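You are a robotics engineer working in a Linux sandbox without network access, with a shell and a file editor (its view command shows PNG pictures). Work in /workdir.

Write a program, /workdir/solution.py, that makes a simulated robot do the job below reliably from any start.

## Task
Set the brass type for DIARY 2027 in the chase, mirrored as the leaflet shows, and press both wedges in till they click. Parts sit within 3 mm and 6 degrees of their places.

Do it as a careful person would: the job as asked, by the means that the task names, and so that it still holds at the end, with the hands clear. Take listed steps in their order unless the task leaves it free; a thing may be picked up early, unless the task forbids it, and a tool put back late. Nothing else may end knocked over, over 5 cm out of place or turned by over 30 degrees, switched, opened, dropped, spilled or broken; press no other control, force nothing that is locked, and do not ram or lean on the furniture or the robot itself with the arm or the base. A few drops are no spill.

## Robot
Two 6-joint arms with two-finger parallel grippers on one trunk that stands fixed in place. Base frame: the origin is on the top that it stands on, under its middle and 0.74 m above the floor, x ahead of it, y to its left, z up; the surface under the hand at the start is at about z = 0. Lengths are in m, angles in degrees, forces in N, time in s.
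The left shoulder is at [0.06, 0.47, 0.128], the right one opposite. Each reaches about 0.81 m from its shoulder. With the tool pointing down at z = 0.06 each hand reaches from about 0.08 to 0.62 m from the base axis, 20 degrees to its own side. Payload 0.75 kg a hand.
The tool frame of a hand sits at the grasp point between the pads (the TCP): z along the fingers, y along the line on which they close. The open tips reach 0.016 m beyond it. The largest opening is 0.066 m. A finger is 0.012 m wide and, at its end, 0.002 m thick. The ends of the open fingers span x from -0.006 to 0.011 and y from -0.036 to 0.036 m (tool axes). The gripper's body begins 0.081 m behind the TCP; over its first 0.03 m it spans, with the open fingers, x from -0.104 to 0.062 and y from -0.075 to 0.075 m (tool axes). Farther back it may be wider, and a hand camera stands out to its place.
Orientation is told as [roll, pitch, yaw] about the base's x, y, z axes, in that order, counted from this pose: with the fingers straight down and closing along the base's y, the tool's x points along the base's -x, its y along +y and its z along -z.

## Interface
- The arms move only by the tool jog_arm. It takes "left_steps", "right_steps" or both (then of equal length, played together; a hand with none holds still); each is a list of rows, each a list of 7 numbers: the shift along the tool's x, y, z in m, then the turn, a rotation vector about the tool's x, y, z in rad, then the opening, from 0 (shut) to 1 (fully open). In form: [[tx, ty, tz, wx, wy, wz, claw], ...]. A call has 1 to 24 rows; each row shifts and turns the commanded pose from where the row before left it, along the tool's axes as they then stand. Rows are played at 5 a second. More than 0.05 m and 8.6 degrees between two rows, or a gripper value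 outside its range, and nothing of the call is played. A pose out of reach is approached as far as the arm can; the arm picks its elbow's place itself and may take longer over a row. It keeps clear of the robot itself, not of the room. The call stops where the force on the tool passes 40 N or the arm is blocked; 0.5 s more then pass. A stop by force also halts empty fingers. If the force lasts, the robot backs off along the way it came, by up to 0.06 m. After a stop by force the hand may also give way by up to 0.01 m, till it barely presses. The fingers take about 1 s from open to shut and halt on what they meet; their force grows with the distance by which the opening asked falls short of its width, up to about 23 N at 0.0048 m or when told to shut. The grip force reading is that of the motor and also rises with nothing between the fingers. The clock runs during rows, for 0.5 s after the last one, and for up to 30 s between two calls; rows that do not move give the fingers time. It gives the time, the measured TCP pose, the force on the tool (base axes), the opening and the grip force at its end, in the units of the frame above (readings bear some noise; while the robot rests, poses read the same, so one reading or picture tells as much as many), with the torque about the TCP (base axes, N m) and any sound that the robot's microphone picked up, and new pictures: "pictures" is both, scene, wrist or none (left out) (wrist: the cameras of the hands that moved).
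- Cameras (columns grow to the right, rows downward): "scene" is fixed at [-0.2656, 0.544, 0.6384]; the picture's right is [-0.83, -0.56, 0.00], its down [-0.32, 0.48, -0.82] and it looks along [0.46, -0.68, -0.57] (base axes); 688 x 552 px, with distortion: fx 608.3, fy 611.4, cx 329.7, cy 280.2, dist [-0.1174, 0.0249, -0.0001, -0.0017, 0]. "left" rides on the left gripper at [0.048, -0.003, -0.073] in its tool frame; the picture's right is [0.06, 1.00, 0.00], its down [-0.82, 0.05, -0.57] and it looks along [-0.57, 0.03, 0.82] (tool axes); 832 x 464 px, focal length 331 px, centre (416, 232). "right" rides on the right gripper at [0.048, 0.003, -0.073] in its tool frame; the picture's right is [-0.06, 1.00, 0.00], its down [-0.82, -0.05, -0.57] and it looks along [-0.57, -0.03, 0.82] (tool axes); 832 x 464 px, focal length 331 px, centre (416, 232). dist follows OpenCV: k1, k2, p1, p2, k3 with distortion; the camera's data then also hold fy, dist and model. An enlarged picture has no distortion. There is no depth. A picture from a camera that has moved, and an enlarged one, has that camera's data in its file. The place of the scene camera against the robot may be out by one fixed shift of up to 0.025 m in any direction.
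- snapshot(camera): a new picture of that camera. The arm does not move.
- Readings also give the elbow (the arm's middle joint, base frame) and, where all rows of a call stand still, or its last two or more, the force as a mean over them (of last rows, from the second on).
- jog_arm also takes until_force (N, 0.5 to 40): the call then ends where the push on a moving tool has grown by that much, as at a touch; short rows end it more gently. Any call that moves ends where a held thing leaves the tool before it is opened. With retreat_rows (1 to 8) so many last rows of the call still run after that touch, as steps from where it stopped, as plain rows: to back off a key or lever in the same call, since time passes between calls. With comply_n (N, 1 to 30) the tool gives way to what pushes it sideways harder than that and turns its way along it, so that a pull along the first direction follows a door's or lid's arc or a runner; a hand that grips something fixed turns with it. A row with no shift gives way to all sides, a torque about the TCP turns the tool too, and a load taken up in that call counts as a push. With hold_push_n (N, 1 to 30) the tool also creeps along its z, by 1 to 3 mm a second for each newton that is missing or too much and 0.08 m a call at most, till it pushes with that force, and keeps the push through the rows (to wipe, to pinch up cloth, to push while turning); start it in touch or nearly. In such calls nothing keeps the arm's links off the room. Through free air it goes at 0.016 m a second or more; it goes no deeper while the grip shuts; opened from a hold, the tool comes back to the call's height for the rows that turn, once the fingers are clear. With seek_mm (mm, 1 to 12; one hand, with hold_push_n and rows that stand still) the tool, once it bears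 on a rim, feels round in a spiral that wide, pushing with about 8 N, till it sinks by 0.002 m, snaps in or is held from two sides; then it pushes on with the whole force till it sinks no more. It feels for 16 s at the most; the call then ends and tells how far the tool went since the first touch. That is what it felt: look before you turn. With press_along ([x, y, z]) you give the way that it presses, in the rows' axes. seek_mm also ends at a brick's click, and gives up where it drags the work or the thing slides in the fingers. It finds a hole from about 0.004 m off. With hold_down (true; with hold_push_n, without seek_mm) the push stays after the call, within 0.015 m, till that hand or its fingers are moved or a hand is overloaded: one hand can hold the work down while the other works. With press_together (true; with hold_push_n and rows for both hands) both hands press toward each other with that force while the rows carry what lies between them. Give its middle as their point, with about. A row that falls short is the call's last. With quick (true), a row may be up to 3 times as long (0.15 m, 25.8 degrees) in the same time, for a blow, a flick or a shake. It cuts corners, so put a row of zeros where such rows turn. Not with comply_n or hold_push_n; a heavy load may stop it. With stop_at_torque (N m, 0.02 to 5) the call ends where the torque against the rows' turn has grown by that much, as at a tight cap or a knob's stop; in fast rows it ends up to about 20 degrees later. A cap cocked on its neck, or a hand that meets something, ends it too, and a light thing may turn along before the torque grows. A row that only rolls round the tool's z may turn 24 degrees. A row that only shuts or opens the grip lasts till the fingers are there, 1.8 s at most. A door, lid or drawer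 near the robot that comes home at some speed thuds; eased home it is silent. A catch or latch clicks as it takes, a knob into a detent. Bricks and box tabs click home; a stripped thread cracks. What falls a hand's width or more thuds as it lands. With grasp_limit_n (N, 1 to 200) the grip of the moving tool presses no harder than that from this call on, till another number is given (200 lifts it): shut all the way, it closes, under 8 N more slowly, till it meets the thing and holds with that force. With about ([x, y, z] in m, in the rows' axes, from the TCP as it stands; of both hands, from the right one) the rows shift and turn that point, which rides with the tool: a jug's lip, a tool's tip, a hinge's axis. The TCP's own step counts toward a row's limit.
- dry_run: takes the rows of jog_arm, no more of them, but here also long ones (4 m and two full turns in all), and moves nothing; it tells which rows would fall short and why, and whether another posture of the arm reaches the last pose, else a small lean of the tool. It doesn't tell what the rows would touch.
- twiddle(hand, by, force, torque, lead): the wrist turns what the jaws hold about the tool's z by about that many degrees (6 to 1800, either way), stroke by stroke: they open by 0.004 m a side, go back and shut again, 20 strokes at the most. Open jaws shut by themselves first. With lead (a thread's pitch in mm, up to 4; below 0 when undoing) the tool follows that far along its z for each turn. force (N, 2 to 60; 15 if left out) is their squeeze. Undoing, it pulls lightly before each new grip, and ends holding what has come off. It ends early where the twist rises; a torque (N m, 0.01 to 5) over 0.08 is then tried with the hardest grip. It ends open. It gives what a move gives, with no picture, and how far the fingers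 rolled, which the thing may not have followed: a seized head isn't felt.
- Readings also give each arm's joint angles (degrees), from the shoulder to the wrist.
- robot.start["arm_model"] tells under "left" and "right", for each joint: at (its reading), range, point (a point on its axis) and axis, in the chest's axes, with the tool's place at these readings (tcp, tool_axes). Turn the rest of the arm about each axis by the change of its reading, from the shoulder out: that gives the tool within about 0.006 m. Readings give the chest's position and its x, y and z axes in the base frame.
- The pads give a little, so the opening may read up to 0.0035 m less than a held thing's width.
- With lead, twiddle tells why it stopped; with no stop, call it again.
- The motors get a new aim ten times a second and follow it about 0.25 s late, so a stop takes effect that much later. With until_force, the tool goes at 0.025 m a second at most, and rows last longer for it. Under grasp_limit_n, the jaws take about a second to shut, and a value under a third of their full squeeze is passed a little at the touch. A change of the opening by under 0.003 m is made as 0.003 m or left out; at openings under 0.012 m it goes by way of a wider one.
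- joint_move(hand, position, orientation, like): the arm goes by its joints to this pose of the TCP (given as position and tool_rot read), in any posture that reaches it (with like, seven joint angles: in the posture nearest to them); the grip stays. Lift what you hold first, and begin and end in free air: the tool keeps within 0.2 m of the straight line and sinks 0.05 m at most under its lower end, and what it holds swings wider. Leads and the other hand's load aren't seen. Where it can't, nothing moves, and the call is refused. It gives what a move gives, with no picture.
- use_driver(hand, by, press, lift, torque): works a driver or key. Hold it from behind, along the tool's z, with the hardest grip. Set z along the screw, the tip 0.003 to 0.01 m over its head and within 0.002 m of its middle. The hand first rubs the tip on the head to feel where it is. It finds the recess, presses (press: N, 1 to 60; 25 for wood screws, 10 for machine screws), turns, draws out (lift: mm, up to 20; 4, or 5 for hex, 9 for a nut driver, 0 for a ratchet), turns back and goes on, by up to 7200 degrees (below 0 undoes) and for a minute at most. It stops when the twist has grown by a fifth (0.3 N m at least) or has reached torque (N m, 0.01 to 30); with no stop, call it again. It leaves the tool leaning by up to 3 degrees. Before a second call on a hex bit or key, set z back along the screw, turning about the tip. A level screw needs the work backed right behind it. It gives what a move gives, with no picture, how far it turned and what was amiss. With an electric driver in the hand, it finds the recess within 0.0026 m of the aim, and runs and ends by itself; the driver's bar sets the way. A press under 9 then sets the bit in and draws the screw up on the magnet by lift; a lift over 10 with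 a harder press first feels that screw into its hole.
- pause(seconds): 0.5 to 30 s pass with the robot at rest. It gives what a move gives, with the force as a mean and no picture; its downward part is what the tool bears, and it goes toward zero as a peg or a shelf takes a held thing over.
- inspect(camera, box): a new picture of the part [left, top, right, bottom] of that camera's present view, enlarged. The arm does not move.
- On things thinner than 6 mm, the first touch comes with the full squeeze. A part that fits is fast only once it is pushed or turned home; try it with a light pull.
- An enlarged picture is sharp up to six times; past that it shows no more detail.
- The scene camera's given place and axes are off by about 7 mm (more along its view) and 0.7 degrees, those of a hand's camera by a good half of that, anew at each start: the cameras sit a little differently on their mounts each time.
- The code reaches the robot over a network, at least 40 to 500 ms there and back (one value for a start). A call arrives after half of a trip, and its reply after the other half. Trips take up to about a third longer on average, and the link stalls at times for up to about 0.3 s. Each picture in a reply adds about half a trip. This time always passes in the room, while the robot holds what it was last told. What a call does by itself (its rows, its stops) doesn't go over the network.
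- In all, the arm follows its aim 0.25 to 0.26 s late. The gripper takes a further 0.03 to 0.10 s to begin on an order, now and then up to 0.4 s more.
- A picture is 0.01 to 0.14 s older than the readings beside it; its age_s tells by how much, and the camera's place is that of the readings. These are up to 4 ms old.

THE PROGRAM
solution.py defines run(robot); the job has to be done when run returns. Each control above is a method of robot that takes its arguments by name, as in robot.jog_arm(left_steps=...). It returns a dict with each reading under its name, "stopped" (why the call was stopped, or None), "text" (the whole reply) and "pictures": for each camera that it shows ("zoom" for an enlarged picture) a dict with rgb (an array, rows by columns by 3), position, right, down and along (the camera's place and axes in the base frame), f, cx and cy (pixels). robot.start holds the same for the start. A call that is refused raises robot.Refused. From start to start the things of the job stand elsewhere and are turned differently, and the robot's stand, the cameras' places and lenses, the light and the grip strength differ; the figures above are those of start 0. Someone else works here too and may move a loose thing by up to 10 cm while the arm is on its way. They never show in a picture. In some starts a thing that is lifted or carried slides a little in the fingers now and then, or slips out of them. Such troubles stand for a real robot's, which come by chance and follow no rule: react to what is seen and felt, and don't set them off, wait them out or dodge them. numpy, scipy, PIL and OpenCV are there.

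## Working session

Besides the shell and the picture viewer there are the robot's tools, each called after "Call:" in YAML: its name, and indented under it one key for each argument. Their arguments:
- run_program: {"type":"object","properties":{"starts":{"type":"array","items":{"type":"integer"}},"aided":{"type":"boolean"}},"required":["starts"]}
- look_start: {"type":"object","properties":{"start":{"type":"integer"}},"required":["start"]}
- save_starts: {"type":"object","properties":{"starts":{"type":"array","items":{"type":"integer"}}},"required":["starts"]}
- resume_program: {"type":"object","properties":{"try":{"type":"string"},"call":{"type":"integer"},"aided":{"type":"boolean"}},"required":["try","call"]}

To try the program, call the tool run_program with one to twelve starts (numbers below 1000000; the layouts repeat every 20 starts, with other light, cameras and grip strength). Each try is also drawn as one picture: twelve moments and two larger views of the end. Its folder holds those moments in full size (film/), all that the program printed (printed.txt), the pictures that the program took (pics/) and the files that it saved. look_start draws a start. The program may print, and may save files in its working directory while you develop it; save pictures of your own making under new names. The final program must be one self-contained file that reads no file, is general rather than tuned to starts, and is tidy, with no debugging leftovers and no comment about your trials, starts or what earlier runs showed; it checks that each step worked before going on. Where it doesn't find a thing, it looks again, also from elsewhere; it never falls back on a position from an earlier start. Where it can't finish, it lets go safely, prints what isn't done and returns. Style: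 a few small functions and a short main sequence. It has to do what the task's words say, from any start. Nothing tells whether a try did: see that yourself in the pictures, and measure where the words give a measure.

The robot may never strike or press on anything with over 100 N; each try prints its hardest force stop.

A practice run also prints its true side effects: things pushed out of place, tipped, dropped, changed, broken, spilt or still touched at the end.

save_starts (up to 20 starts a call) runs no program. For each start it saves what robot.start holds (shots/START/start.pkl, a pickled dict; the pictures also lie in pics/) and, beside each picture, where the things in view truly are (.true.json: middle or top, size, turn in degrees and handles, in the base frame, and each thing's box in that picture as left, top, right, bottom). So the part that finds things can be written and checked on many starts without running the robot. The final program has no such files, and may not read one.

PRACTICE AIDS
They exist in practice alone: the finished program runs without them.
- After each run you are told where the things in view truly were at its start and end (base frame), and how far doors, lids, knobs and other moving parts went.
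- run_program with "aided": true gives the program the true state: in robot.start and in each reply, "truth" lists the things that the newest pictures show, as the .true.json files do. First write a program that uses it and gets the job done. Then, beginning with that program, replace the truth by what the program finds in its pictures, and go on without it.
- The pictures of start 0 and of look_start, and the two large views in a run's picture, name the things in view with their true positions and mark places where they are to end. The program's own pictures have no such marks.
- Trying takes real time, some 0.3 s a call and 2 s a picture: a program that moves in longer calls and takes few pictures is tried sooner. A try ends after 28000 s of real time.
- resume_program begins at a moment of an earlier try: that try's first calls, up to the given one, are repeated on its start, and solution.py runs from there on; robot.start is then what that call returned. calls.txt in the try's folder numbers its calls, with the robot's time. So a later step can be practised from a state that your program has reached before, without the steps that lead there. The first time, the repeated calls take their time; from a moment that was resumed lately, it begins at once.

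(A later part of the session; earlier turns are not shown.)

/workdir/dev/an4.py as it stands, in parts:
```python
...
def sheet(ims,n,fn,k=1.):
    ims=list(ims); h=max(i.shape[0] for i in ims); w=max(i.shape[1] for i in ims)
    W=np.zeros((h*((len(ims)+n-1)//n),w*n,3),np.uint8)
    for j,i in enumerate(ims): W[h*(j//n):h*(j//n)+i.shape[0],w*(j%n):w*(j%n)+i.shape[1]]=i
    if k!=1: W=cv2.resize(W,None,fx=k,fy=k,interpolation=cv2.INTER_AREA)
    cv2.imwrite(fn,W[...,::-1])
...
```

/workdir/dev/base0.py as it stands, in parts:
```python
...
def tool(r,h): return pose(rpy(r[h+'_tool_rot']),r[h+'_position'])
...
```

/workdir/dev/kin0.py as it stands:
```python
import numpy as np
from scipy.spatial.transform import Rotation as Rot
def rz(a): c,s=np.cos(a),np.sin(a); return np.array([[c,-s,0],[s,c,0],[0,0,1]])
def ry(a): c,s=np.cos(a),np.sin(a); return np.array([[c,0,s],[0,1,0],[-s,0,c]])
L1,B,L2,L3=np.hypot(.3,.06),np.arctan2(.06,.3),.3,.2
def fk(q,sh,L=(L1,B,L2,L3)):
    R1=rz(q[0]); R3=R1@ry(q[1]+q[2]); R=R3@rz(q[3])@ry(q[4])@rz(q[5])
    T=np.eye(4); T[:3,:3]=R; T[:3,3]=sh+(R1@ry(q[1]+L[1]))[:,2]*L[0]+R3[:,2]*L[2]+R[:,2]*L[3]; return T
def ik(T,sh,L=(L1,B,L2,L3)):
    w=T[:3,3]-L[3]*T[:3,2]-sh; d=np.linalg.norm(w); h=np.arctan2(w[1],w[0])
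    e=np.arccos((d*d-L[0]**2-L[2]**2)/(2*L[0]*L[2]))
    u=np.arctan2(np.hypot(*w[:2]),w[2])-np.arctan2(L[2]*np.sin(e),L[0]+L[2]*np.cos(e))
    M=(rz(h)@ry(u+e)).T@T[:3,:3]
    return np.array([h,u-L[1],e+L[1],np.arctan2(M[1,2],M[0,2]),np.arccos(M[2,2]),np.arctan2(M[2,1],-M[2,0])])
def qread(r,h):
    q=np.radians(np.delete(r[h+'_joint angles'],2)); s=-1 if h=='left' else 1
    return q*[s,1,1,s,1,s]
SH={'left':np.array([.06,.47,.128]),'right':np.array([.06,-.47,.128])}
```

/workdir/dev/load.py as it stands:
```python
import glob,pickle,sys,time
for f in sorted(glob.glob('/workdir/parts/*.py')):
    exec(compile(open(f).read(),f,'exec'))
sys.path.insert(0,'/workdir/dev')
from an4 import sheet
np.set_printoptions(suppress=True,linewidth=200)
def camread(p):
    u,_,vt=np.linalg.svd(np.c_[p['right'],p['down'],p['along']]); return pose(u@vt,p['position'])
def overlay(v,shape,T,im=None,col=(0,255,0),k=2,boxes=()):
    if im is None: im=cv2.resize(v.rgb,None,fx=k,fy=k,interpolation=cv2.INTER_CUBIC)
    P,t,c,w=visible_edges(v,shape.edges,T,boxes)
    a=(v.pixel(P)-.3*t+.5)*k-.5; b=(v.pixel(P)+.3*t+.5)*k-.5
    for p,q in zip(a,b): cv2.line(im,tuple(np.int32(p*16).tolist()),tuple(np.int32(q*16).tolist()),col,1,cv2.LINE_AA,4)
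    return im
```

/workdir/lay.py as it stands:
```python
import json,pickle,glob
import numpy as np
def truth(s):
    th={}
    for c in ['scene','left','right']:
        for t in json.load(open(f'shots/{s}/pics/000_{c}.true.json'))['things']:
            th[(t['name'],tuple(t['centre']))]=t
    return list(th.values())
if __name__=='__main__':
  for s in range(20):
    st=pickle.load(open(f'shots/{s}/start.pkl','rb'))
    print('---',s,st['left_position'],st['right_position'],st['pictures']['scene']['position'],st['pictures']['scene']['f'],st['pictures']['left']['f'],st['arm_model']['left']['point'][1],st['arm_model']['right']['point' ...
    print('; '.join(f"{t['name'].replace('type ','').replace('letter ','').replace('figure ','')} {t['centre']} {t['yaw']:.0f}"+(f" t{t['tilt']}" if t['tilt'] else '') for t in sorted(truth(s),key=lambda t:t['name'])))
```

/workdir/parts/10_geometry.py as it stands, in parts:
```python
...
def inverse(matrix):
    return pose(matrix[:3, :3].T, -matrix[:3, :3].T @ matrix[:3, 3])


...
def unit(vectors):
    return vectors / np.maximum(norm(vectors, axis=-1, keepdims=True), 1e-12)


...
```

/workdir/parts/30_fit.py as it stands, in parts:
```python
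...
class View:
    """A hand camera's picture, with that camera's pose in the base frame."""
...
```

View /workdir/pics/a.png

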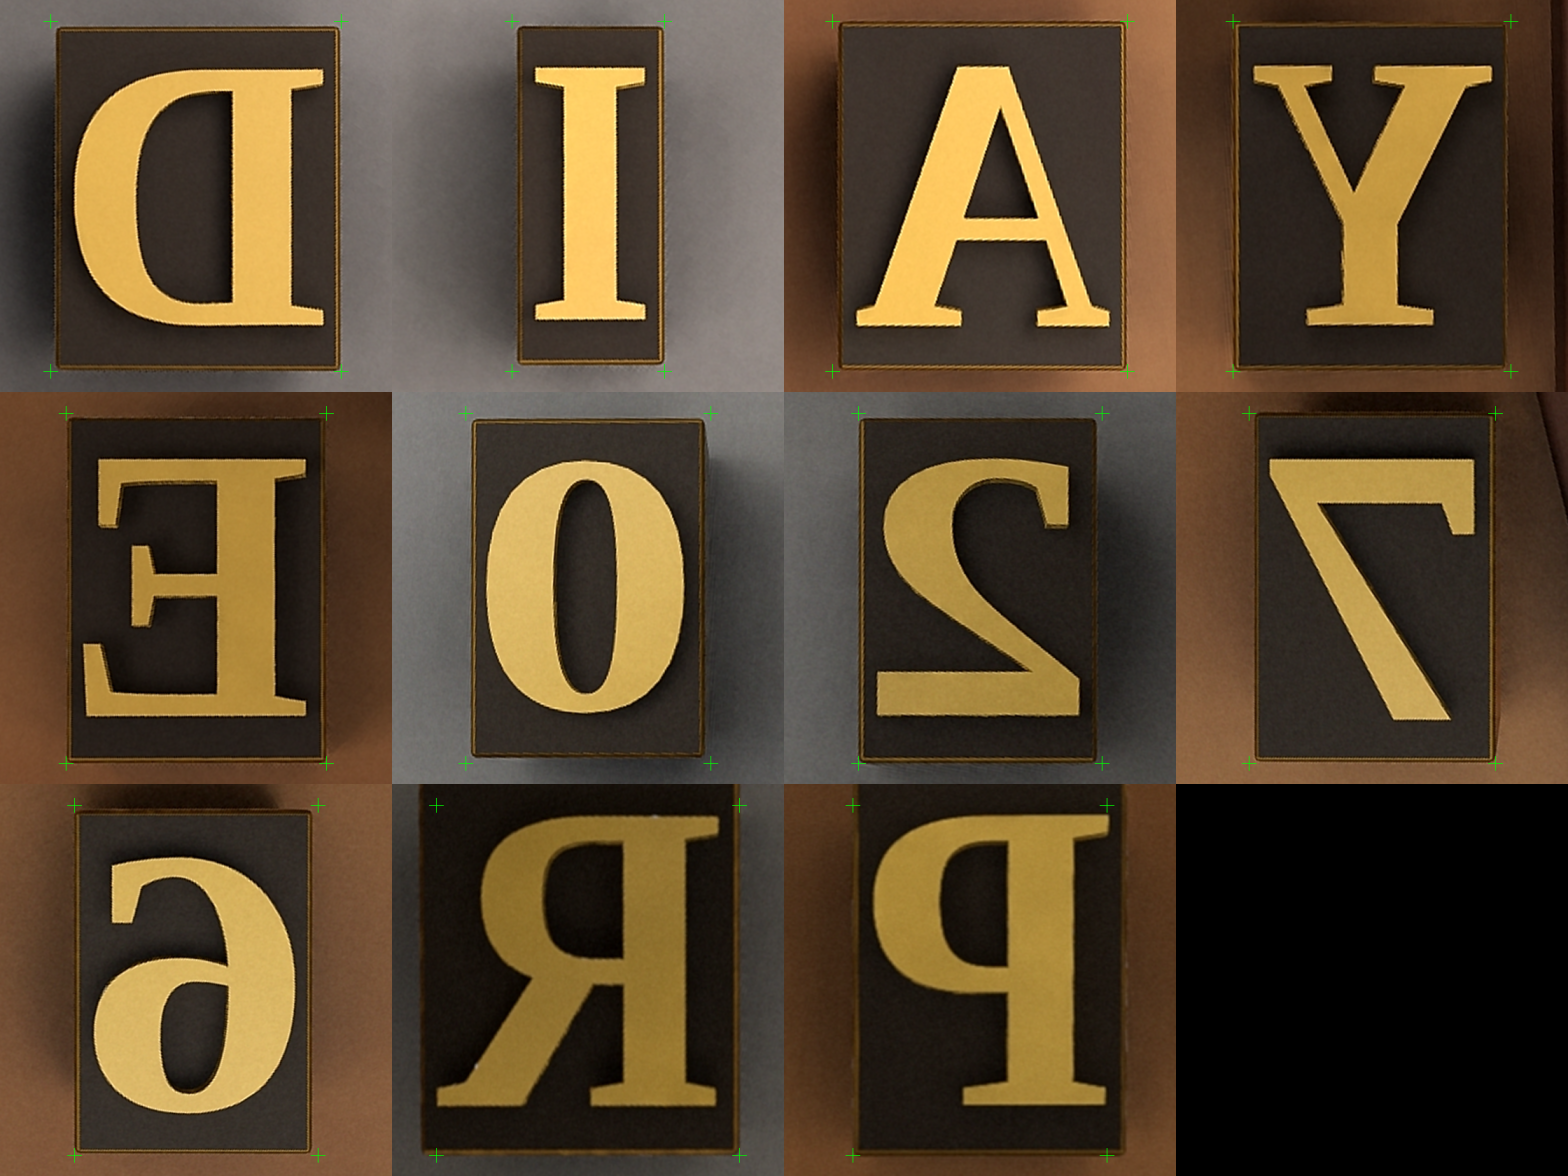

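View /workdir/start0/pics/000_scene.png

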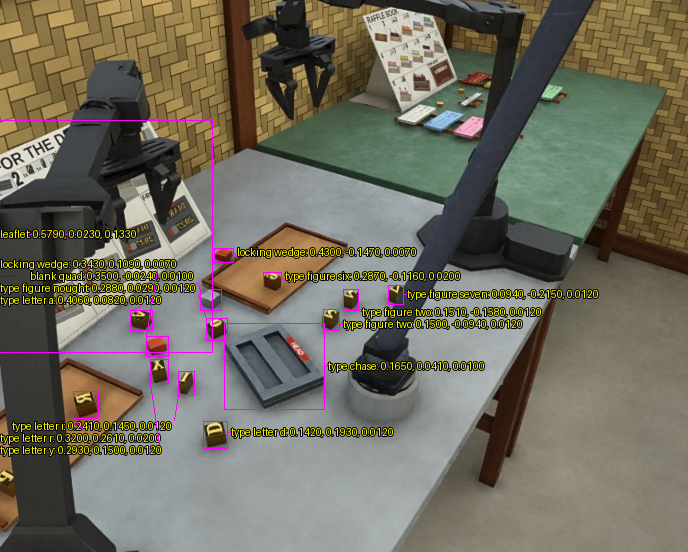

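View /workdir/start0/pics/000_left.png

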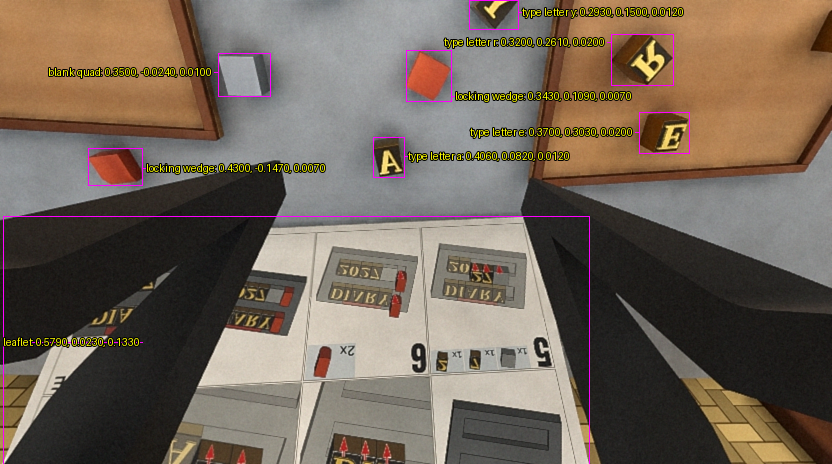

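```bash
cd /workdir && cat dev/an4.py | head -30; python lay.py
```

```text
import pickle,numpy as np,cv2
def sheet(ims,n,fn,k=1.):
    ims=list(ims); h=max(i.shape[0] for i in ims); w=max(i.shape[1] for i in ims)
    W=np.zeros((h*((len(ims)+n-1)//n),w*n,3),np.uint8)
    for j,i in enumerate(ims): W[h*(j//n):h*(j//n)+i.shape[0],w*(j%n):w*(j%n)+i.shape[1]]=i
    if k!=1: W=cv2.resize(W,None,fx=k,fy=k,interpolation=cv2.INTER_AREA)
    cv2.imwrite(fn,W[...,::-1])
if __name__=='__main__':
    ims=[]
    for s in (3,2,8,17):
        L=pickle.load(open(f'runs/006_start{s}/log.pkl','rb'))
        P=[l for l in L if 'pic' in l]
        print(s,[l['tag'][-6:] for l in P])
        ims.append([l['pic']['rgb'][50:420,230:600] for l in P])
    sheet(ims[0],9,'pics/a.png',.55)
    sheet(ims[1]+ims[2]+ims[3],9,'pics/b.png',.55)
--- 0 [0.3446, 0.0828, 0.2147] [0.3236, -0.2654, 0.2864] [-0.2656  0.544   0.6384] 608.3 330.8 [0.06, 0.47, 0.0] [0.06, -0.47, 0.0] [0.0002, 0.0, 0.1281]
blank quad [0.35, -0.024, 0.01] -87; leaflet [0.579, 0.023, 0.133] -84; locking wedge [0.343, 0.109, 0.007] -22 t90; locking wedge [0.43, -0.147, 0.007] 10 t90; chase [0.165, 0.041, 0.01] 154; nought [0.288, 0.029, 0.012] 162; seven [0.094, -0.215, 0.012] -7; six [0.287, -0.116, 0.02] -90; two [0.151, -0.158, 0.012] -175; two [0.15, -0.094, 0.012] -176; a [0.406, 0.082, 0.012] 103; d [0.142, 0.193, 0.012] 141; e [0.37, 0.303, 0.02] -82; i [0.241, 0.145, 0.012] -159; r [0.32, 0.261, 0.02] -29; y [0.293, 0.15, 0.012] 55
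--- 1 [0.3469, 0.0728, 0.2432] [0.3151, -0.1632, 0.2497] [-0.1651  0.2316  0.8158] 561.7 330.8 [0.06, 0.47, 0.0] [0.06, -0.47, 0.0] [0.0, -0.0, 0.128]
blank quad [0.34, -0.421, 0.01] -105; galley [0.304, -0.235, 0.007] -88; locking wedge [0.223, 0.165, 0.007] -19 t90; locking wedge [0.367, 0.028, 0.007] -83 t90; chase [0.219, -0.014, 0.01] -85; nought [0.313, -0.13, 0.02] -72; seven [0.345, -0.057, 0.012] 159; six [0.264, -0.172, 0.02] -88; two [0.166, -0.269, 0.012] -62; two [0.173, -0.394, 0.012] 120; a [0.175, 0.156, 0.012] 79; d [0.109, 0.178, 0.012] -61; e [0.386, 0.194, 0.02] -98; i [0.156, 0.106, 0.012] -54; r [0.321, 0.003, 0.012] 32; y [0.318, 0.167, 0.02] -74
--- 2 [0.3065, 0.3951, 0.2642] [0.3961, -0.4702, 0.2042] [-0.2299 -0.6329  0.7021] 570.2 330.8 [0.06, 0.47, 0.0] [0.06, -0.47, 0.0] [-0.0001, -0.0, 0.1281]
blank quad [0.327, -0.032, 0.018] -172; galley [0.314, 0.349, 0.007] -93; locking wedge [0.42, 0.086, 0.007] -145 t90; locking wedge [0.36, 0.112, 0.007] -13 t90; chase [0.254, 0.128, 0.01] -88; nought [0.241, 0.0, 0.016] 42 t21; seven [0.16, -0.083, 0.012] -152; two [0.452, 0.027, 0.012] 149; two [0.449, -0.031, 0.012] 129; a [0.378, 0.518, 0.012] -41; d [0.216, 0.51, 0.012] -43; e [0.341, 0.321, 0.02] -91; i [0.361, 0.447, 0.02] -121; p [0.28, 0.432, 0.02] -90; r [0.551, 0.4, 0.012] -152; y [0.363, 0.398, 0.02] 83
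--- 3 [0.3092, 0.1739, 0.2517] [0.3254, -0.1402, 0.2482] [0.1495 0.782  0.493 ] 676.9 330.8 [0.06, 0.47, 0.0] [0.06, -0.47, 0.0] [-0.0002, -0.0001, 0.1281]
blank quad [0.446, -0.137, 0.01] -84; galley [0.325, -0.18, 0.007] -90; galley [0.323, 0.302, 0.007] -91; locking wedge [0.452, 0.302, 0.007] 10 t90; locking wedge [0.367, 0.119, 0.007] -57 t90; chase [0.236, 0.064, 0.01] -75; nought [0.192, -0.073, 0.012] 58; seven [0.332, -0.282, 0.02] -104; six [0.287, -0.116, 0.02] -90; two [0.449, -0.051, 0.012] 98; two [0.348, -0.361, 0.012] -32; a [0.297, 0.226, 0.02] -172; d [0.409, 0.027, 0.012] 176; e [0.35, 0.274, 0.02] -90; i [0.097, 0.08, 0.012] -121; y [0.371, 0.238, 0.02] -2
--- 4 [0.3701, 0.1947, 0.2155] [0.3361, -0.1106, 0.2156] [-0.1625  0.5245  0.7484] 577.1 330.8 [0.06, 0.47, 0.0] [0.06, -0.47, 0.0] [-0.0001, -0.0, 0.1281]
blank quad [0.387, 0.029, 0.01] 72; galley [0.275, -0.18, 0.007] -90; leaflet [0.547, 0.129, 0.133] -92; locking wedge [0.286, 0.071, 0.007] -107 t90; locking wedge [0.402, -0.137, 0.007] 71 t90; chase [0.158, 0.027, 0.01] 164; nought [0.291, -0.155, 0.02] 113; seven [0.289, -0.001, 0.012] -173; six [0.237, -0.116, 0.02] -90; two [0.137, -0.111, 0.012] 161; two [0.35, 0.144, 0.012] -84; a [0.139, 0.231, 0.012] -120; d [0.224, 0.138, 0.012] 85; i [0.185, 0.172, 0.012] 160; r [0.24, 0.245, 0.02] 153; y [0.284, 0.145, 0.012] -84
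--- 5 [0.3312, 0.1272, 0.2407] [0.3163, -0.1591, 0.2522] [-0.1449 -0.4187  0.8159] 676.9 330.8 [0.06, 0.47, 0.0] [0.06, -0.47, 0.0] [0.0001, 0.0, 0.1281]
blank quad [0.416, -0.189, 0.018] -76; galley [0.375, -0.23, 0.007] -90; locking wedge [0.468, 0.05, 0.007] 45 t90; locking wedge [0.49, -0.161, 0.007] -110 t90; chase [0.31, 0.015, 0.01] -90; nought [0.498, -0.264, 0.012] -25; seven [0.169, -0.127, 0.012] 152; six [0.337, -0.166, 0.02] -90; two [0.16, -0.064, 0.012] -81; two [0.436, -0.055, 0.012] 15; a [0.383, 0.131, 0.012] 104; d [0.18, 0.046, 0.012] 35; e [0.342, 0.275, 0.02] -93; i [0.328, 0.402, 0.02] 38; r [0.488, -0.019, 0.012] 25; y [0.406, 0.007, 0.012] 86
--- 6 [0.3051, 0.1816, 0.2699] [0.3776, -0.1793, 0.2164] [0.1303 0.1413 1.0621] 581.6 330.8 [0.06, 0.47, 0.0] [0.06, -0.47, 0.0] [0.0002, 0.0, 0.1281]
blank quad [0.442, -0.315, 0.018] 35; galley [0.412, -0.259, 0.007] -84; locking wedge [0.358, -0.085, 0.007] -49 t90; locking wedge [0.208, 0.086, 0.007] 1 t90; chase [0.352, 0.042, 0.01] -173; nought [0.489, -0.124, 0.012] 120; seven [0.209, -0.043, 0.012] -47; six [0.368, -0.199, 0.02] -84; two [0.21, -0.188, 0.012] 64; two [0.18, -0.093, 0.012] -142; a [0.5, 0.163, 0.012] 161; d [0.499, 0.028, 0.012] 177; e [0.403, 0.233, 0.02] -89; i [0.281, 0.329, 0.006] 109 t90; r [0.431, 0.472, 0.012] 104; y [0.268, 0.44, 0.012] -88
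--- 7 [0.2905, -0.0089, 0.2126] [0.3785, -0.4049, 0.2389] [-0.2877 -0.6601  0.8504] 642.5 330.8 [0.06, 0.47, 0.0] [0.06, -0.47, 0.0] [-0.0001, -0.0001, 0.128]
blank quad [0.365, -0.508, 0.01] 21; galley [0.294, -0.322, 0.007] -95; galley [0.275, 0.16, 0.007] -90; locking wedge [0.394, 0.077, 0.007] -83 t90; locking wedge [0.4, -0.122, 0.007] 40 t90; chase [0.198, -0.096, 0.01] -94; nought [0.234, -0.458, 0.012] -65; seven [0.031, -0.193, 0.012] 174; two [0.089, -0.156, 0.012] -53; two [0.043, -0.341, 0.012] 28; a [0.105, 0.013, 0.012] 27; d [0.376, -0.001, 0.012] -173; e [0.303, 0.133, 0.02] -89; i [0.299, -0.002, 0.012] 74; r [0.34, -0.143, 0.012] -139; y [0.165, 0.114, 0.012] 21
--- 8 [0.3473, 0.2335, 0.2526] [0.3501, -0.0559, 0.2137] [-0.235   0.1007  1.2735] 676.9 330.8 [0.06, 0.47, 0.0] [0.06, -0.47, 0.0] [0.0003, -0.0001, 0.128]
blank quad [0.275, -0.218, 0.018] -54; galley [0.281, -0.19, 0.007] -74; locking wedge [0.156, 0.224, 0.007] -40 t90; locking wedge [0.305, 0.145, 0.007] -145 t90; chase [0.168, 0.085, 0.01] 26; nought [0.228, -0.184, 0.02] -98; seven [0.425, -0.213, 0.012] 138; six [0.226, -0.139, 0.02] -74; two [0.463, -0.046, 0.012] -15; two [0.308, 0.0, 0.012] -63; a [0.351, 0.225, 0.02] -9; d [0.44, 0.005, 0.012] -128; e [0.353, 0.283, 0.02] -89; i [0.427, 0.204, 0.006] 13 t90; r [0.338, 0.488, 0.012] 67; y [0.565, 0.289, 0.012] 120
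--- 9 [0.3478, 0.0688, 0.2134] [0.3573, -0.2978, 0.2156] [-0.1202 -0.5437  0.8133] 562.7 330.8 [0.06, 0.47, 0.0] [0.06, -0.47, 0.0] [0.0001, -0.0001, 0.1281]
blank quad [0.457, -0.37, 0.01] 114; galley [0.325, -0.28, 0.007] -90; locking wedge [0.439, 0.13, 0.007] 3 t90; locking wedge [0.434, -0.199, 0.007] 155 t90; chase [0.26, -0.035, 0.01] -90; nought [0.384, -0.088, 0.012] -14; seven [0.361, 0.002, 0.012] -40; six [0.287, -0.216, 0.02] -90; two [0.143, -0.346, 0.012] 63; two [0.436, -0.07, 0.012] 50; a [0.207, 0.263, 0.012] -179; d [0.275, 0.13, 0.02] 93; e [0.353, 0.183, 0.02] -89; i [0.199, -0.14, 0.012] 62; r [0.137, 0.01, 0.012] 164; y [0.346, 0.239, 0.02] -50
--- 10 [0.3435, 0.087, 0.2136] [0.3555, -0.269, 0.259] [-0.2369  0.3008  0.8808] 676.9 330.8 [0.06, 0.47, 0.0] [0.06, -0.47, 0.0] [0.0002, -0.0001, 0.1281]
blank quad [0.317, -0.459, 0.01] 49; galley [0.269, 0.224, 0.007] -88; locking wedge [0.357, -0.014, 0.007] -63 t90; locking wedge [0.082, -0.021, 0.007] -94 t90; chase [0.21, -0.035, 0.01] -90; nought [0.313, -0.13, 0.012] 115; seven [0.072, -0.075, 0.012] 9; six [0.244, -0.261, 0.02] -76; two [0.271, -0.214, 0.02] -100; two [0.051, -0.197, 0.012] 128; a [0.242, 0.163, 0.02] 13; d [0.036, 0.12, 0.012] 40; e [0.298, 0.198, 0.02] -87; i [0.397, 0.099, 0.012] -44; r [0.418, 0.21, 0.012] 13; y [0.088, 0.066, 0.012] -120
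--- 11 [0.3308, 0.127, 0.2156] [0.2766, -0.0878, 0.2152] [0.0578 0.2527 1.0332] 546.0 330.8 [0.06, 0.47, 0.0] [0.06, -0.47, 0.0] [-0.0001, 0.0002, 0.128]
blank quad [0.254, -0.146, 0.01] 88; galley [0.375, -0.13, 0.007] -90; locking wedge [0.526, 0.381, 0.007] 69 t90; locking wedge [0.496, -0.156, 0.007] -120 t90; chase [0.187, 0.049, 0.01] -128; nought [0.374, 0.046, 0.012] -128; seven [0.145, -0.184, 0.012] -85; six [0.337, -0.066, 0.02] -90; two [0.325, 0.072, 0.012] 145; two [0.42, -0.029, 0.02] -153; a [0.246, 0.24, 0.012] -136; d [0.491, 0.27, 0.012] -6; e [0.403, 0.333, 0.02] -89; i [0.479, 0.099, 0.012] 2; r [0.471, 0.192, 0.012] -150; y [0.32, 0.188, 0.012] -179
--- 12 [0.3785, 0.179, 0.2153] [0.3334, -0.1185, 0.2567] [-0.1216  0.4399  0.9296] 670.5 330.8 [0.06, 0.47, 0.0] [0.06, -0.47, 0.0] [-0.0001, -0.0001, 0.1279]
blank quad [0.344, -0.421, 0.01] -35; galley [0.375, 0.26, 0.007] -90; locking wedge [0.25, -0.024, 0.007] -5 t90; locking wedge [0.491, 0.145, 0.007] 170 t90; chase [0.369, -0.009, 0.01] 9; nought [0.153, -0.051, 0.012] 76; seven [0.205, 0.009, 0.012] -2; six [0.338, -0.162, 0.02] -82; two [0.465, -0.118, 0.012] 125; two [0.488, -0.279, 0.012] 111; a [0.187, 0.149, 0.012] -26; d [0.223, 0.273, 0.012] -168; e [0.403, 0.233, 0.02] -89; i [0.347, 0.083, 0.012] 28; r [0.431, 0.105, 0.012] -77; y [0.499, 0.392, 0.012] -117
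--- 13 [0.29, 0.0034, 0.2133] [0.3606, -0.3845, 0.307] [-0.0407 -0.8238  1.0734] 676.9 330.8 [0.06, 0.47, 0.0] [0.06, -0.47, 0.0] [0.0001, -0.0, 0.1278]
blank quad [0.194, -0.116, 0.01] -112; galley [0.325, 0.21, 0.007] -90; locking wedge [0.146, 0.178, 0.007] 22 t90; locking wedge [0.065, -0.113, 0.007] 67 t90; chase [0.184, -0.01, 0.01] 158; nought [0.287, -0.376, 0.02] -145; seven [0.477, -0.243, 0.012] 160; six [0.287, -0.216, 0.02] -90; two [0.313, -0.266, 0.02] 42; two [0.333, 0.009, 0.012] -92; a [0.372, -0.068, 0.012] 67; d [0.094, 0.142, 0.012] 162; e [0.353, 0.183, 0.02] -89; i [0.183, 0.09, 0.012] 174; r [0.435, 0.177, 0.012] -14; y [0.29, 0.113, 0.02] -118
--- 14 [0.2898, 0.0034, 0.2136] [0.3179, -0.3251, 0.2706] [-0.1404 -0.4016  0.8638] 580.5 330.8 [0.06, 0.47, 0.0] [0.06, -0.47, 0.0] [0.0, -0.0, 0.1279]
blank quad [0.239, -0.438, 0.01] 11; galley [0.344, 0.164, 0.007] -94; locking wedge [0.463, 0.164, 0.007] -130 t90; locking wedge [0.166, -0.091, 0.007] -64 t90; chase [0.294, -0.081, 0.01] 62; nought [0.409, -0.126, 0.012] 132; seven [0.352, -0.402, 0.02] -30; six [0.337, -0.266, 0.02] -90; two [0.18, -0.231, 0.012] 101; two [0.559, -0.295, 0.012] -60; a [0.323, 0.326, 0.012] -177; d [0.187, 0.019, 0.012] -51; e [0.37, 0.135, 0.02] -93; i [0.394, 0.191, 0.02] -21; r [0.307, 0.138, 0.02] -135; y [0.505, -0.075, 0.012] 159
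--- 15 [0.2902, 0.0025, 0.2144] [0.3558, -0.3875, 0.2604] [-0.1048 -0.1834  0.9877] 577.7 330.8 [0.06, 0.47, 0.0] [0.06, -0.47, 0.0] [0.0, 0.0, 0.128]
blank quad [0.335, -0.36, 0.018] -17; galley [0.325, -0.28, 0.007] -90; locking wedge [0.431, -0.158, 0.007] 83 t90; locking wedge [0.513, -0.324, 0.007] 160 t90; chase [0.172, -0.026, 0.01] -49; nought [0.379, -0.372, 0.02] -89; seven [0.294, -0.046, 0.012] -92; six [0.287, -0.216, 0.02] -90; two [0.138, -0.221, 0.012] 30; two [0.386, -0.119, 0.012] 110; a [0.387, -0.054, 0.012] 148; d [0.316, 0.198, 0.02] -44; e [0.391, 0.205, 0.02] -84; i [0.361, 0.324, 0.02] 122; r [0.208, 0.09, 0.012] -91; y [0.303, 0.046, 0.012] -18
--- 16 [0.3788, 0.1779, 0.2158] [0.3353, -0.1129, 0.2149] [-0.214   0.6871  1.1516] 676.9 330.8 [0.06, 0.47, 0.0] [0.06, -0.47, 0.0] [0.0, -0.0, 0.128]
blank quad [0.406, -0.027, 0.018] -99; galley [0.375, -0.13, 0.007] -90; locking wedge [0.501, 0.157, 0.007] -169 t90; locking wedge [0.414, 0.031, 0.007] -76 t90; chase [0.21, 0.115, 0.01] -162; nought [0.38, 0.092, 0.012] 179; seven [0.573, -0.223, 0.012] -129; six [0.337, -0.066, 0.02] -90; two [0.218, -0.237, 0.012] -49; two [0.24, -0.068, 0.012] 37; a [0.322, 0.433, 0.02] 102; d [0.336, 0.173, 0.012] 83; e [0.399, 0.359, 0.02] -96; i [0.512, 0.354, 0.012] 3; r [0.425, 0.147, 0.012] -168; y [0.337, 0.052, 0.012] -163
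--- 17 [0.3371, 0.1098, 0.2343] [0.3101, -0.1728, 0.2728] [-0.2805  0.4706  0.589 ] 676.9 330.8 [0.06, 0.47, 0.0] [0.06, -0.47, 0.0] [0.0, -0.0001, 0.1279]
blank quad [0.24, -0.324, 0.015] -84 t30; galley [0.325, 0.21, 0.007] -90; locking wedge [0.088, -0.006, 0.007] 83 t90; locking wedge [0.384, -0.039, 0.007] -42 t90; chase [0.241, -0.034, 0.01] -93; nought [0.123, -0.149, 0.012] -102; seven [0.493, -0.324, 0.012] -4; six [0.287, -0.216, 0.02] -90; two [0.408, -0.1, 0.012] 120; two [0.217, -0.212, 0.012] 41; a [0.451, 0.181, 0.012] 45; d [0.131, 0.099, 0.012] -19; e [0.353, 0.183, 0.02] -89; i [0.458, 0.287, 0.012] 85; r [0.326, -0.044, 0.012] -157; y [0.506, 0.228, 0.012] 108
--- 18 [0.323, 0.1461, 0.257] [0.3129, -0.1671, 0.2713] [-0.0759  0.1181  1.3417] 676.9 330.8 [0.06, 0.47, 0.0] [0.06, -0.47, 0.0] [0.0, 0.0, 0.1277]
blank quad [0.375, -0.228, 0.018] 154; galley [0.384, -0.25, 0.007] -86; locking wedge [0.531, 0.332, 0.007] 89 t90; locking wedge [0.233, -0.138, 0.007] 95 t90; chase [0.255, 0.013, 0.01] 90; nought [0.207, -0.316, 0.012] -114; seven [0.289, -0.154, 0.016] 60 t19; six [0.342, -0.188, 0.02] -86; two [0.44, 0.046, 0.012] -74; two [0.36, 0.031, 0.012] 174; a [0.423, 0.166, 0.012] 148; d [0.405, 0.383, 0.012] 177; e [0.312, 0.257, 0.02] -95; i [0.469, 0.228, 0.012] -121; r [0.21, 0.266, 0.02] 101; y [0.339, 0.111, 0.012] 60
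--- 19 [0.3121, 0.168, 0.2571] [0.339, -0.1005, 0.2133] [-0.3091 -0.4631  1.1505] 676.9 330.8 [0.06, 0.47, 0.0] [0.06, -0.47, 0.0] [0.0001, 0.0, 0.1281]
blank quad [0.435, -0.153, 0.01] 21; galley [0.259, -0.238, 0.007] -106; locking wedge [0.411, -0.095, 0.007] 117 t90; locking wedge [0.366, 0.01, 0.007] -169 t90; chase [0.26, 0.039, 0.01] -91; nought [0.16, -0.023, 0.012] -15; seven [0.355, 0.103, 0.012] -92; six [0.239, -0.166, 0.02] -106; two [0.14, -0.273, 0.012] -102; two [0.204, -0.247, 0.02] -154; a [0.175, 0.339, 0.012] 88; d [0.254, 0.144, 0.012] -34; e [0.353, 0.283, 0.02] -89; i [0.192, 0.171, 0.012] -23; r [0.182, 0.267, 0.012] 32; y [0.437, 0.16, 0.012] 36
```

```bash
cd /workdir && cat > dev/an9.py <<'EOF'
exec(open('/workdir/dev/load.py').read())
G={s:[l for l in pickle.load(open(f'runs/006_start{s}/log.pkl','rb')) if 'pic' in l] for s in (3,2,8,17)}
for s in G: print(s,[(i,l['tag'][-6:]) for i,l in enumerate(G[s]) if i%3==0])
ims=[l['pic']['rgb'][60:420,230:600] for l in G[3] if 'wedge' in l['tag']]+[l['pic']['rgb'][60:420,230:600] for l in G[8][:3]+G[17][3:6]]
sheet(ims,4,'pics/a.png',1)
L=[l for l in pickle.load(open('runs/005_start3/log.pkl','rb')) if 'pic' in l and l['tag'].startswith('fingers')]
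print([(l['tag'],l['h'],l['r'][l['h']+'_grip_width']) for l in L])
sheet([l['pic']['rgb'] for l in L if l['h']=='left'][:12],3,'pics/b.png',.6)
EOF
python dev/an9.py
```

```text
3 [(0, 'tter d'), (3, 'tter i'), (6, 'tter a'), (9, 'tter y'), (12, ' wedge'), (15, ' wedge'), (18, 'tter e'), (21, 're two'), (24, 'nought'), (27, 're two'), (30, ' seven'), (33, 'k quad'), (36, 're six')]
2 [(0, 'tter r'), (3, ' wedge'), (6, ' wedge'), (9, 'tter p'), (12, 'nought'), (15, 'k quad')]
8 [(0, 'tter i'), (3, 'tter r'), (6, ' wedge'), (9, ' wedge'), (12, 'k quad')]
17 [(0, 'tter r'), (3, 'k quad'), (6, ' wedge'), (9, ' wedge')]
[('fingers', 'left', 0.0), ('fingers3', 'left', 0.0), ('fingers', 'left', 0.013), ('fingers', 'left', 0.025), ('fingers3', 'left', 0.025), ('fingers', 'left', 0.033), ('fingers', 'left', 0.049), ('fingers', 'left', 0.066), ('fingers3', 'left', 0.066), ('fingers', 'right', 0.0), ('fingers3', 'right', 0.0), ('fingers', 'right', 0.013), ('fingers', 'right', 0.025), ('fingers3', 'right', 0.025), ('fingers', 'right', 0.033), ('fingers', 'right', 0.049), ('fingers', 'right', 0.066), ('fingers3', 'right', 0.066)]
```

View /workdir/pics/a.png

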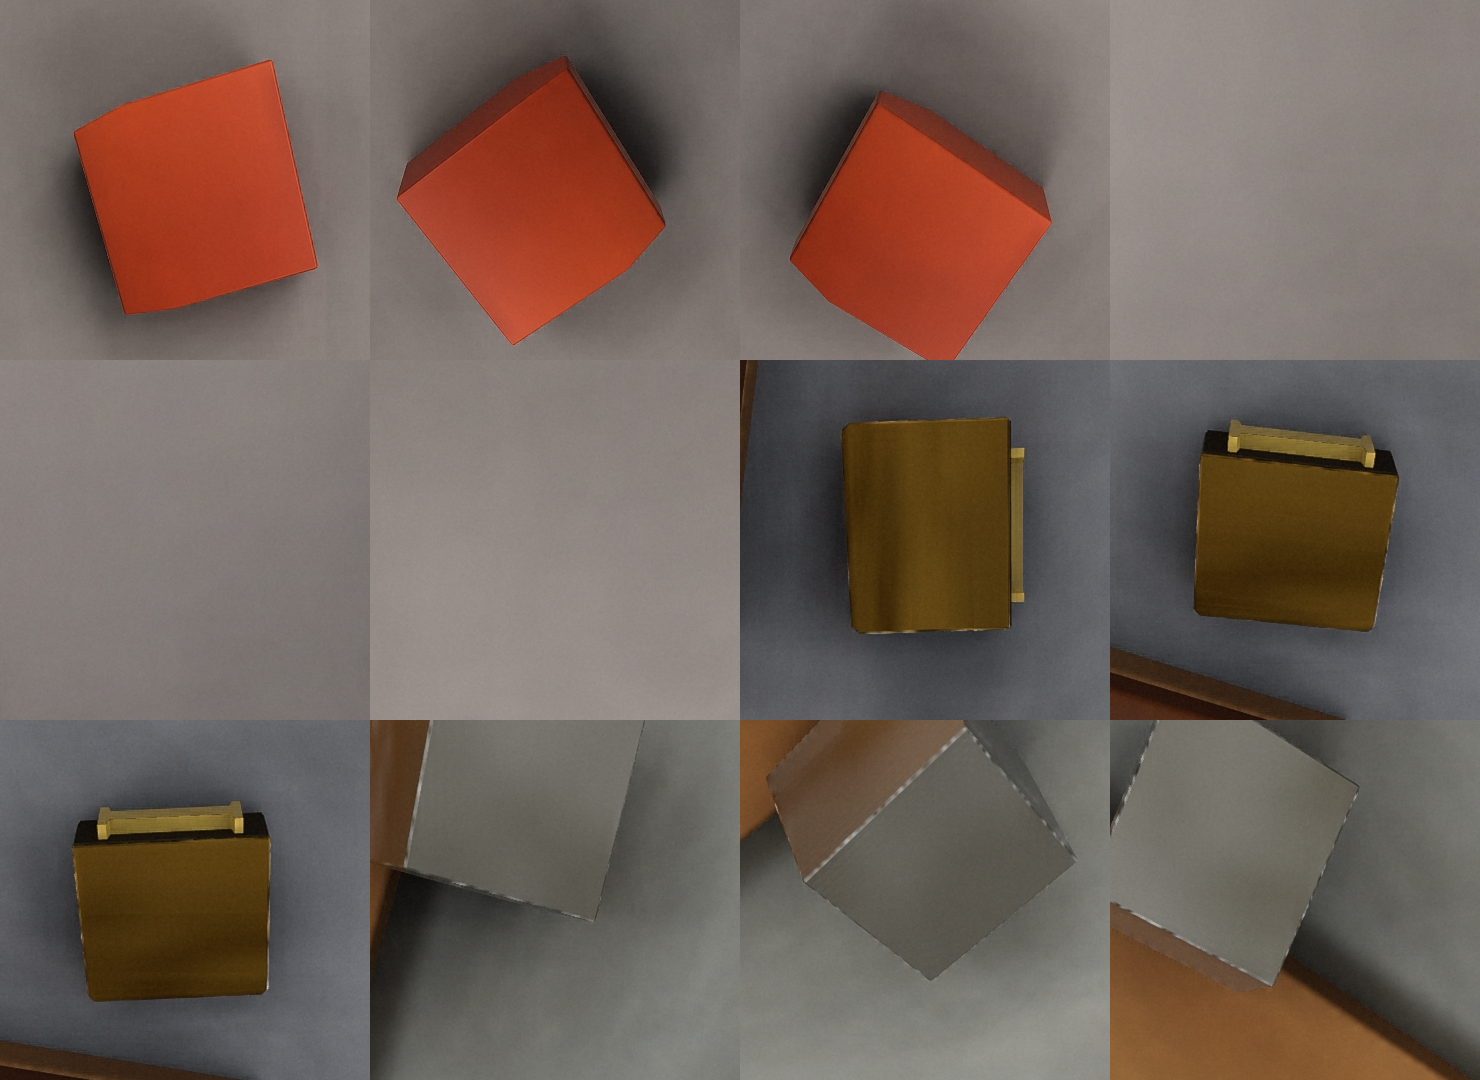

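View /workdir/pics/b.png

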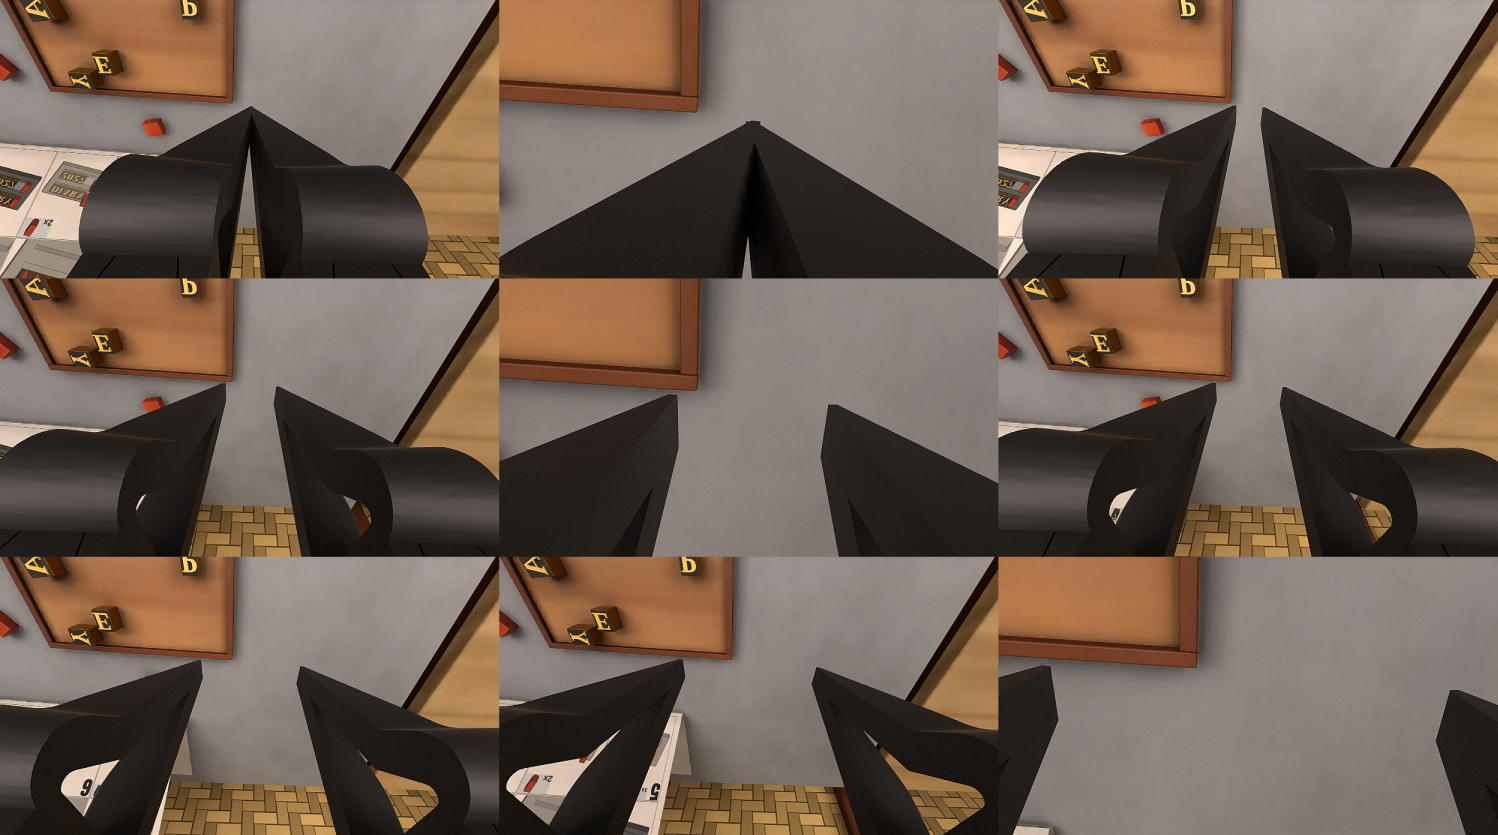

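```bash
cd /workdir && cat > dev/an10.py <<'EOF'
exec(open('/workdir/dev/load.py').read())
from base0 import tool
from scipy.optimize import least_squares
L=[l for l in pickle.load(open('runs/005_start3/log.pkl','rb')) if 'pic' in l and l['tag'].startswith('fingers')]
for l in L:
    v=View(l['pic'],camread(l['pic'])); h=l['h']
    g=v.smooth.max(2); m=(g<85).astype(np.uint8)
    if l['tag']=='fingers3':
        m=((g<95)&(v.smooth[...,0]-v.smooth[...,2]<22)).astype(np.uint8)
        m=cv2.morphologyEx(m,cv2.MORPH_OPEN,np.ones((3,3)))
        cs,_=cv2.findContours(m,cv2.RETR_EXTERNAL,cv2.CHAIN_APPROX_NONE)
        print(h,l['r'][h+'_grip_width'],v.f,v.centre,[cv2.approxPolyDP(c,1.5,True)[:,0].tolist() for c in cs if cv2.contourArea(c)>3000])
print([l for l in L if l['h']=='left'][2]['r']['text'][:1500])
EOF
python dev/an10.py
```

```text
left 0.0 989.9 [415.5 364.7] [[[831, 463], [831, 449], [799, 428], [434, 207], [434, 202], [426, 201], [412, 202], [404, 210], [63, 391], [0, 429], [0, 456], [51, 460], [61, 463], [404, 463], [414, 396], [421, 463]]]
left 0.025 989.9 [415.5 364.7] [[[548, 211], [536, 289], [536, 302], [566, 463], [831, 463], [831, 341], [563, 210]], [[297, 195], [291, 193], [277, 194], [15, 299], [6, 301], [0, 295], [0, 463], [254, 463], [298, 284]]]
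left 0.066 989.9 [415.5 364.7] [[[753, 222], [729, 309], [779, 463], [831, 463], [831, 247], [768, 222]], [[86, 182], [71, 180], [0, 201], [0, 463], [23, 463], [27, 451], [32, 444], [64, 445], [69, 450], [77, 450], [78, 447], [81, 447], [81, 445], [78, 445], [75, 448], [76, 443], [35, 440], [34, 436], [99, 273]]]
right 0.0 989.9 [415.5 364.7] [[[0, 334], [0, 463], [401, 463], [412, 354], [414, 355], [429, 463], [831, 463], [830, 316], [422, 147], [416, 142], [407, 140], [391, 142], [389, 148]], [[652, 7], [658, 14], [663, 30], [675, 32], [678, 35], [676, 38], [679, 40], [692, 42], [695, 45], [703, 43], [708, 46], [718, 47], [719, 42], [720, 46], [731, 44], [732, 42], [739, 43], [739, 32], [743, 38], [759, 46], [794, 0], [784, 0], [776, 15], [756, 36], [742, 28], [739, 21], [744, 16], [757, 17], [765, 8], [766, 0], [720, 0], [715, 4], [706, 6], [709, 11], [722, 19], [723, 23], [690, 0], [655, 0]]]
right 0.025 989.9 [415.5 364.7] [[[267, 150], [247, 152], [0, 247], [0, 463], [239, 463], [282, 253], [282, 239]], [[541, 133], [538, 232], [597, 463], [831, 463], [831, 213], [559, 132]], [[651, 7], [655, 16], [658, 17], [657, 24], [667, 33], [666, 36], [669, 36], [670, 32], [678, 41], [683, 41], [691, 46], [702, 45], [712, 46], [713, 48], [723, 46], [728, 48], [729, 46], [735, 47], [741, 44], [737, 40], [748, 38], [750, 43], [758, 47], [795, 0], [784, 0], [774, 18], [755, 37], [741, 28], [739, 22], [743, 17], [756, 18], [764, 10], [766, 0], [721, 0], [719, 3], [706, 7], [708, 13], [699, 7], [701, 4], [697, 0], [694, 0], [693, 3], [688, 0], [652, 0]]]
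right 0.066 989.9 [415.5 364.7] [[[47, 163], [30, 163], [0, 173], [0, 463], [4, 463], [3, 458], [74, 261], [74, 254]], [[770, 120], [754, 222], [831, 401], [831, 128], [790, 119]], [[647, 12], [650, 13], [650, 23], [654, 24], [655, 30], [666, 40], [666, 43], [669, 43], [670, 40], [671, 43], [680, 41], [694, 50], [698, 47], [704, 51], [711, 47], [718, 52], [729, 53], [731, 49], [742, 50], [746, 48], [746, 44], [750, 41], [760, 45], [785, 13], [791, 9], [795, 0], [785, 0], [775, 17], [757, 35], [746, 29], [740, 21], [746, 15], [751, 17], [760, 15], [767, 6], [768, 0], [719, 0], [711, 5], [705, 5], [700, 0], [695, 2], [692, 0], [650, 0], [648, 3], [650, 9]]]
time_s: 13.7
left_position: [0.33, 0.4493, 0.1965]
left_tool_rot: [-0.7, 1.1, 0.3]
left_force: [2.3, 0.0, 0.9]
left_mean force: [2.33, -0.57, 0.36]
left_ft_torque: [-0.02, 0.02, 0.01]
left_grip_width: 0.013
left_grasp_force: 0.1
left_joint angles: [3.8, -15.6, 0.0, 112.6, 0.8, 84.1, 4.1]
left_elbow: [0.037, 0.4719, 0.433]
right_position: [0.3303, -0.4498, 0.1967]
right_tool_rot: [0.6, 0.8, -0.2]
right_force: [2.4, 0.1, 1.6]
right_mean force: [2.61, 0.51, 0.81]
right_ft_torque: [-0.06, 0.06, -0.02]
right_grip_width: 0.066
right_grasp_force: 0.1
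right_joint angles: [3.7, -15.7, 0.0, 112.7, 0.7, 83.8, 3.8]
right_elbow: [0.0359, -0.4719, 0.433]
left joints allow a turn about the tool's z of: [170.0, -170.0]
chest position: [-0.0002, -0.0001, 0.1281]
chest axes: [[1.0, 0.0, 0.0], [0.0, 1.0, 0.0], [0.0, 0.0, 1.0]]
```

```bash
cd /workdir && python dev/an6.py | grep -E "offsets|^left|^right"; cat > dev/an10.py <<'EOF'
exec(open('/workdir/dev/load.py').read())
from base0 import tool
from scipy.optimize import least_squares
L=[l for l in pickle.load(open('runs/005_start3/log.pkl','rb')) if 'pic' in l and l['tag'].startswith('fingers')]
for h,c in (('left',[47.85,-2.9,-72.8]),('right',[40,3,-69.1])):
  D=[l for l in L if l['h']==h]
  R=(inverse(tool(D[0]['r'],h))@camread(D[0]['pic']))[:3,:3]
  N={'in':[],'out':[]}
  pts={('left',25):dict(inn=[[(536,296),(566,463)],[(298,284),(254,463)]],out=[[(563,210),(831,341)],[(277,194),(15,299)]],near=[(548,211),(297,195)],far=[(535,296),(298,284)]),
       ('left',66):dict(inn=[[(729,309),(779,463)],[(99,273),(34,436)]],out=[[(768,222),(831,247)],[(71,180),(0,201)]],near=[(753,222),(86,182)],far=[(729,309),(99,273)]),
       ('right',25):dict(inn=[[(538,232),(597,463)],[(283,247),(239,463)]],out=[[(559,132),(831,213)],[(247,152),(0,247)]],near=[(541,133),(267,150)],far=[(538,232),(283,247)]),
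       ('right',66):dict(inn=[[(754,222),(831,401)],[(75,258),(3,458)]],out=[[(790,119),(831,128)],[(30,163),(0,173)]],near=[(770,120),(47,163)],far=[(754,222),(75,258)])}
  ray=lambda p:R@np.r_[(np.array(p)-[415.5,364.7])/989.9,1]
  def res(z):
    o=[]
    for g in (25,66):
      for k,x in (('near',z[3]),('far',-z[3])):
        for s,p in zip((1,-1),pts[h,g][k]):
          q=R.T@(np.array([x,s*((25.08 if g==25 else 66)/2+z[4]),16])-z[:3]); o+=list(q[:2]/q[2]*989.9+[415.5,364.7]-p)
    return o
  r=least_squares(res,np.r_[c,5,0]); print(h,r.x.round(2),np.round(r.fun,1))
  for k in ('inn','out'):
    n=[unit(np.cross(ray(a),ray(b)))*[1,s,1]*norm(np.subtract(a,b)) for g in (25,66) for s,(a,b) in zip((1,-1),pts[h,g][k])]
    u,s,vt=np.linalg.svd(np.array(n)); print(k,vt[2]/-vt[2,2],s)
EOF
python dev/an10.py
```

```text
left [[0.0579, -0.817, -0.5737, 0.0474], [0.9983, 0.0475, 0.0331, -0.0029], [0.0002, -0.5747, 0.8184, -0.0725], [0.0, 0.0, 0.0, 1.0]] [0.37 0.36 0.26 0.05 0.05 0.03]
offsets [-0.82 -0.59  0.27  0.11 -1.94  0.83] [ 3.29  0.1  -0.34  0.22  0.22  0.01] [0. 0.] [0.3  0.43 0.36 0.42 0.47 0.24] [1.  2.3 1.9 4.2 2.7 1.7]
right [[-0.0612, -0.8162, -0.5745, 0.0476], [0.9981, -0.0503, -0.0349, 0.0031], [-0.0004, -0.5756, 0.8177, -0.073], [0.0, 0.0, 0.0, 1.0]] [0.39 0.32 0.16 0.06 0.05 0.04]
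offsets [-0.63  0.1   0.26  1.26  0.37 -3.84] [-4.13  0.65  1.64  0.08  0.09 -0.05] [0. 0.] [0.15 0.18 0.3  0.22 0.34 0.11] [0.4 0.6 2.  1.  1.7 0.7]
left [ 47.75  -3.18 -72.62   5.02  -0.2 ] [ 0.2 -1.7  0.1  0.8  0.2  0.6  0.1  0.5  0.1 -1.6 -0.2  2.5 -0.2 -2.6 -0.3  1.4]
inn [-0.36132348  0.10272466 -1.        ] [343.69820038  40.57951574   0.92193308]
out [ 0.17560767  0.4969596  -1.        ] [422.56935807  12.83344174   0.66362256]
right [ 40.03   3.33 -69.12   5.02  -0.13] [-0.7  0.6  0.5 -0.5  1.2  0.9 -0.2 -0.1 -0.6  0.3 -0.3 -0.6  0.3 -0.9 -0.1  0.3]
inn [-0.35757507  0.10214189 -1.        ] [430.50883135  57.00926975   0.29882276]
out [ 0.20873095  0.41742946 -1.        ] [391.47812628   9.20580156   1.06294977]
```

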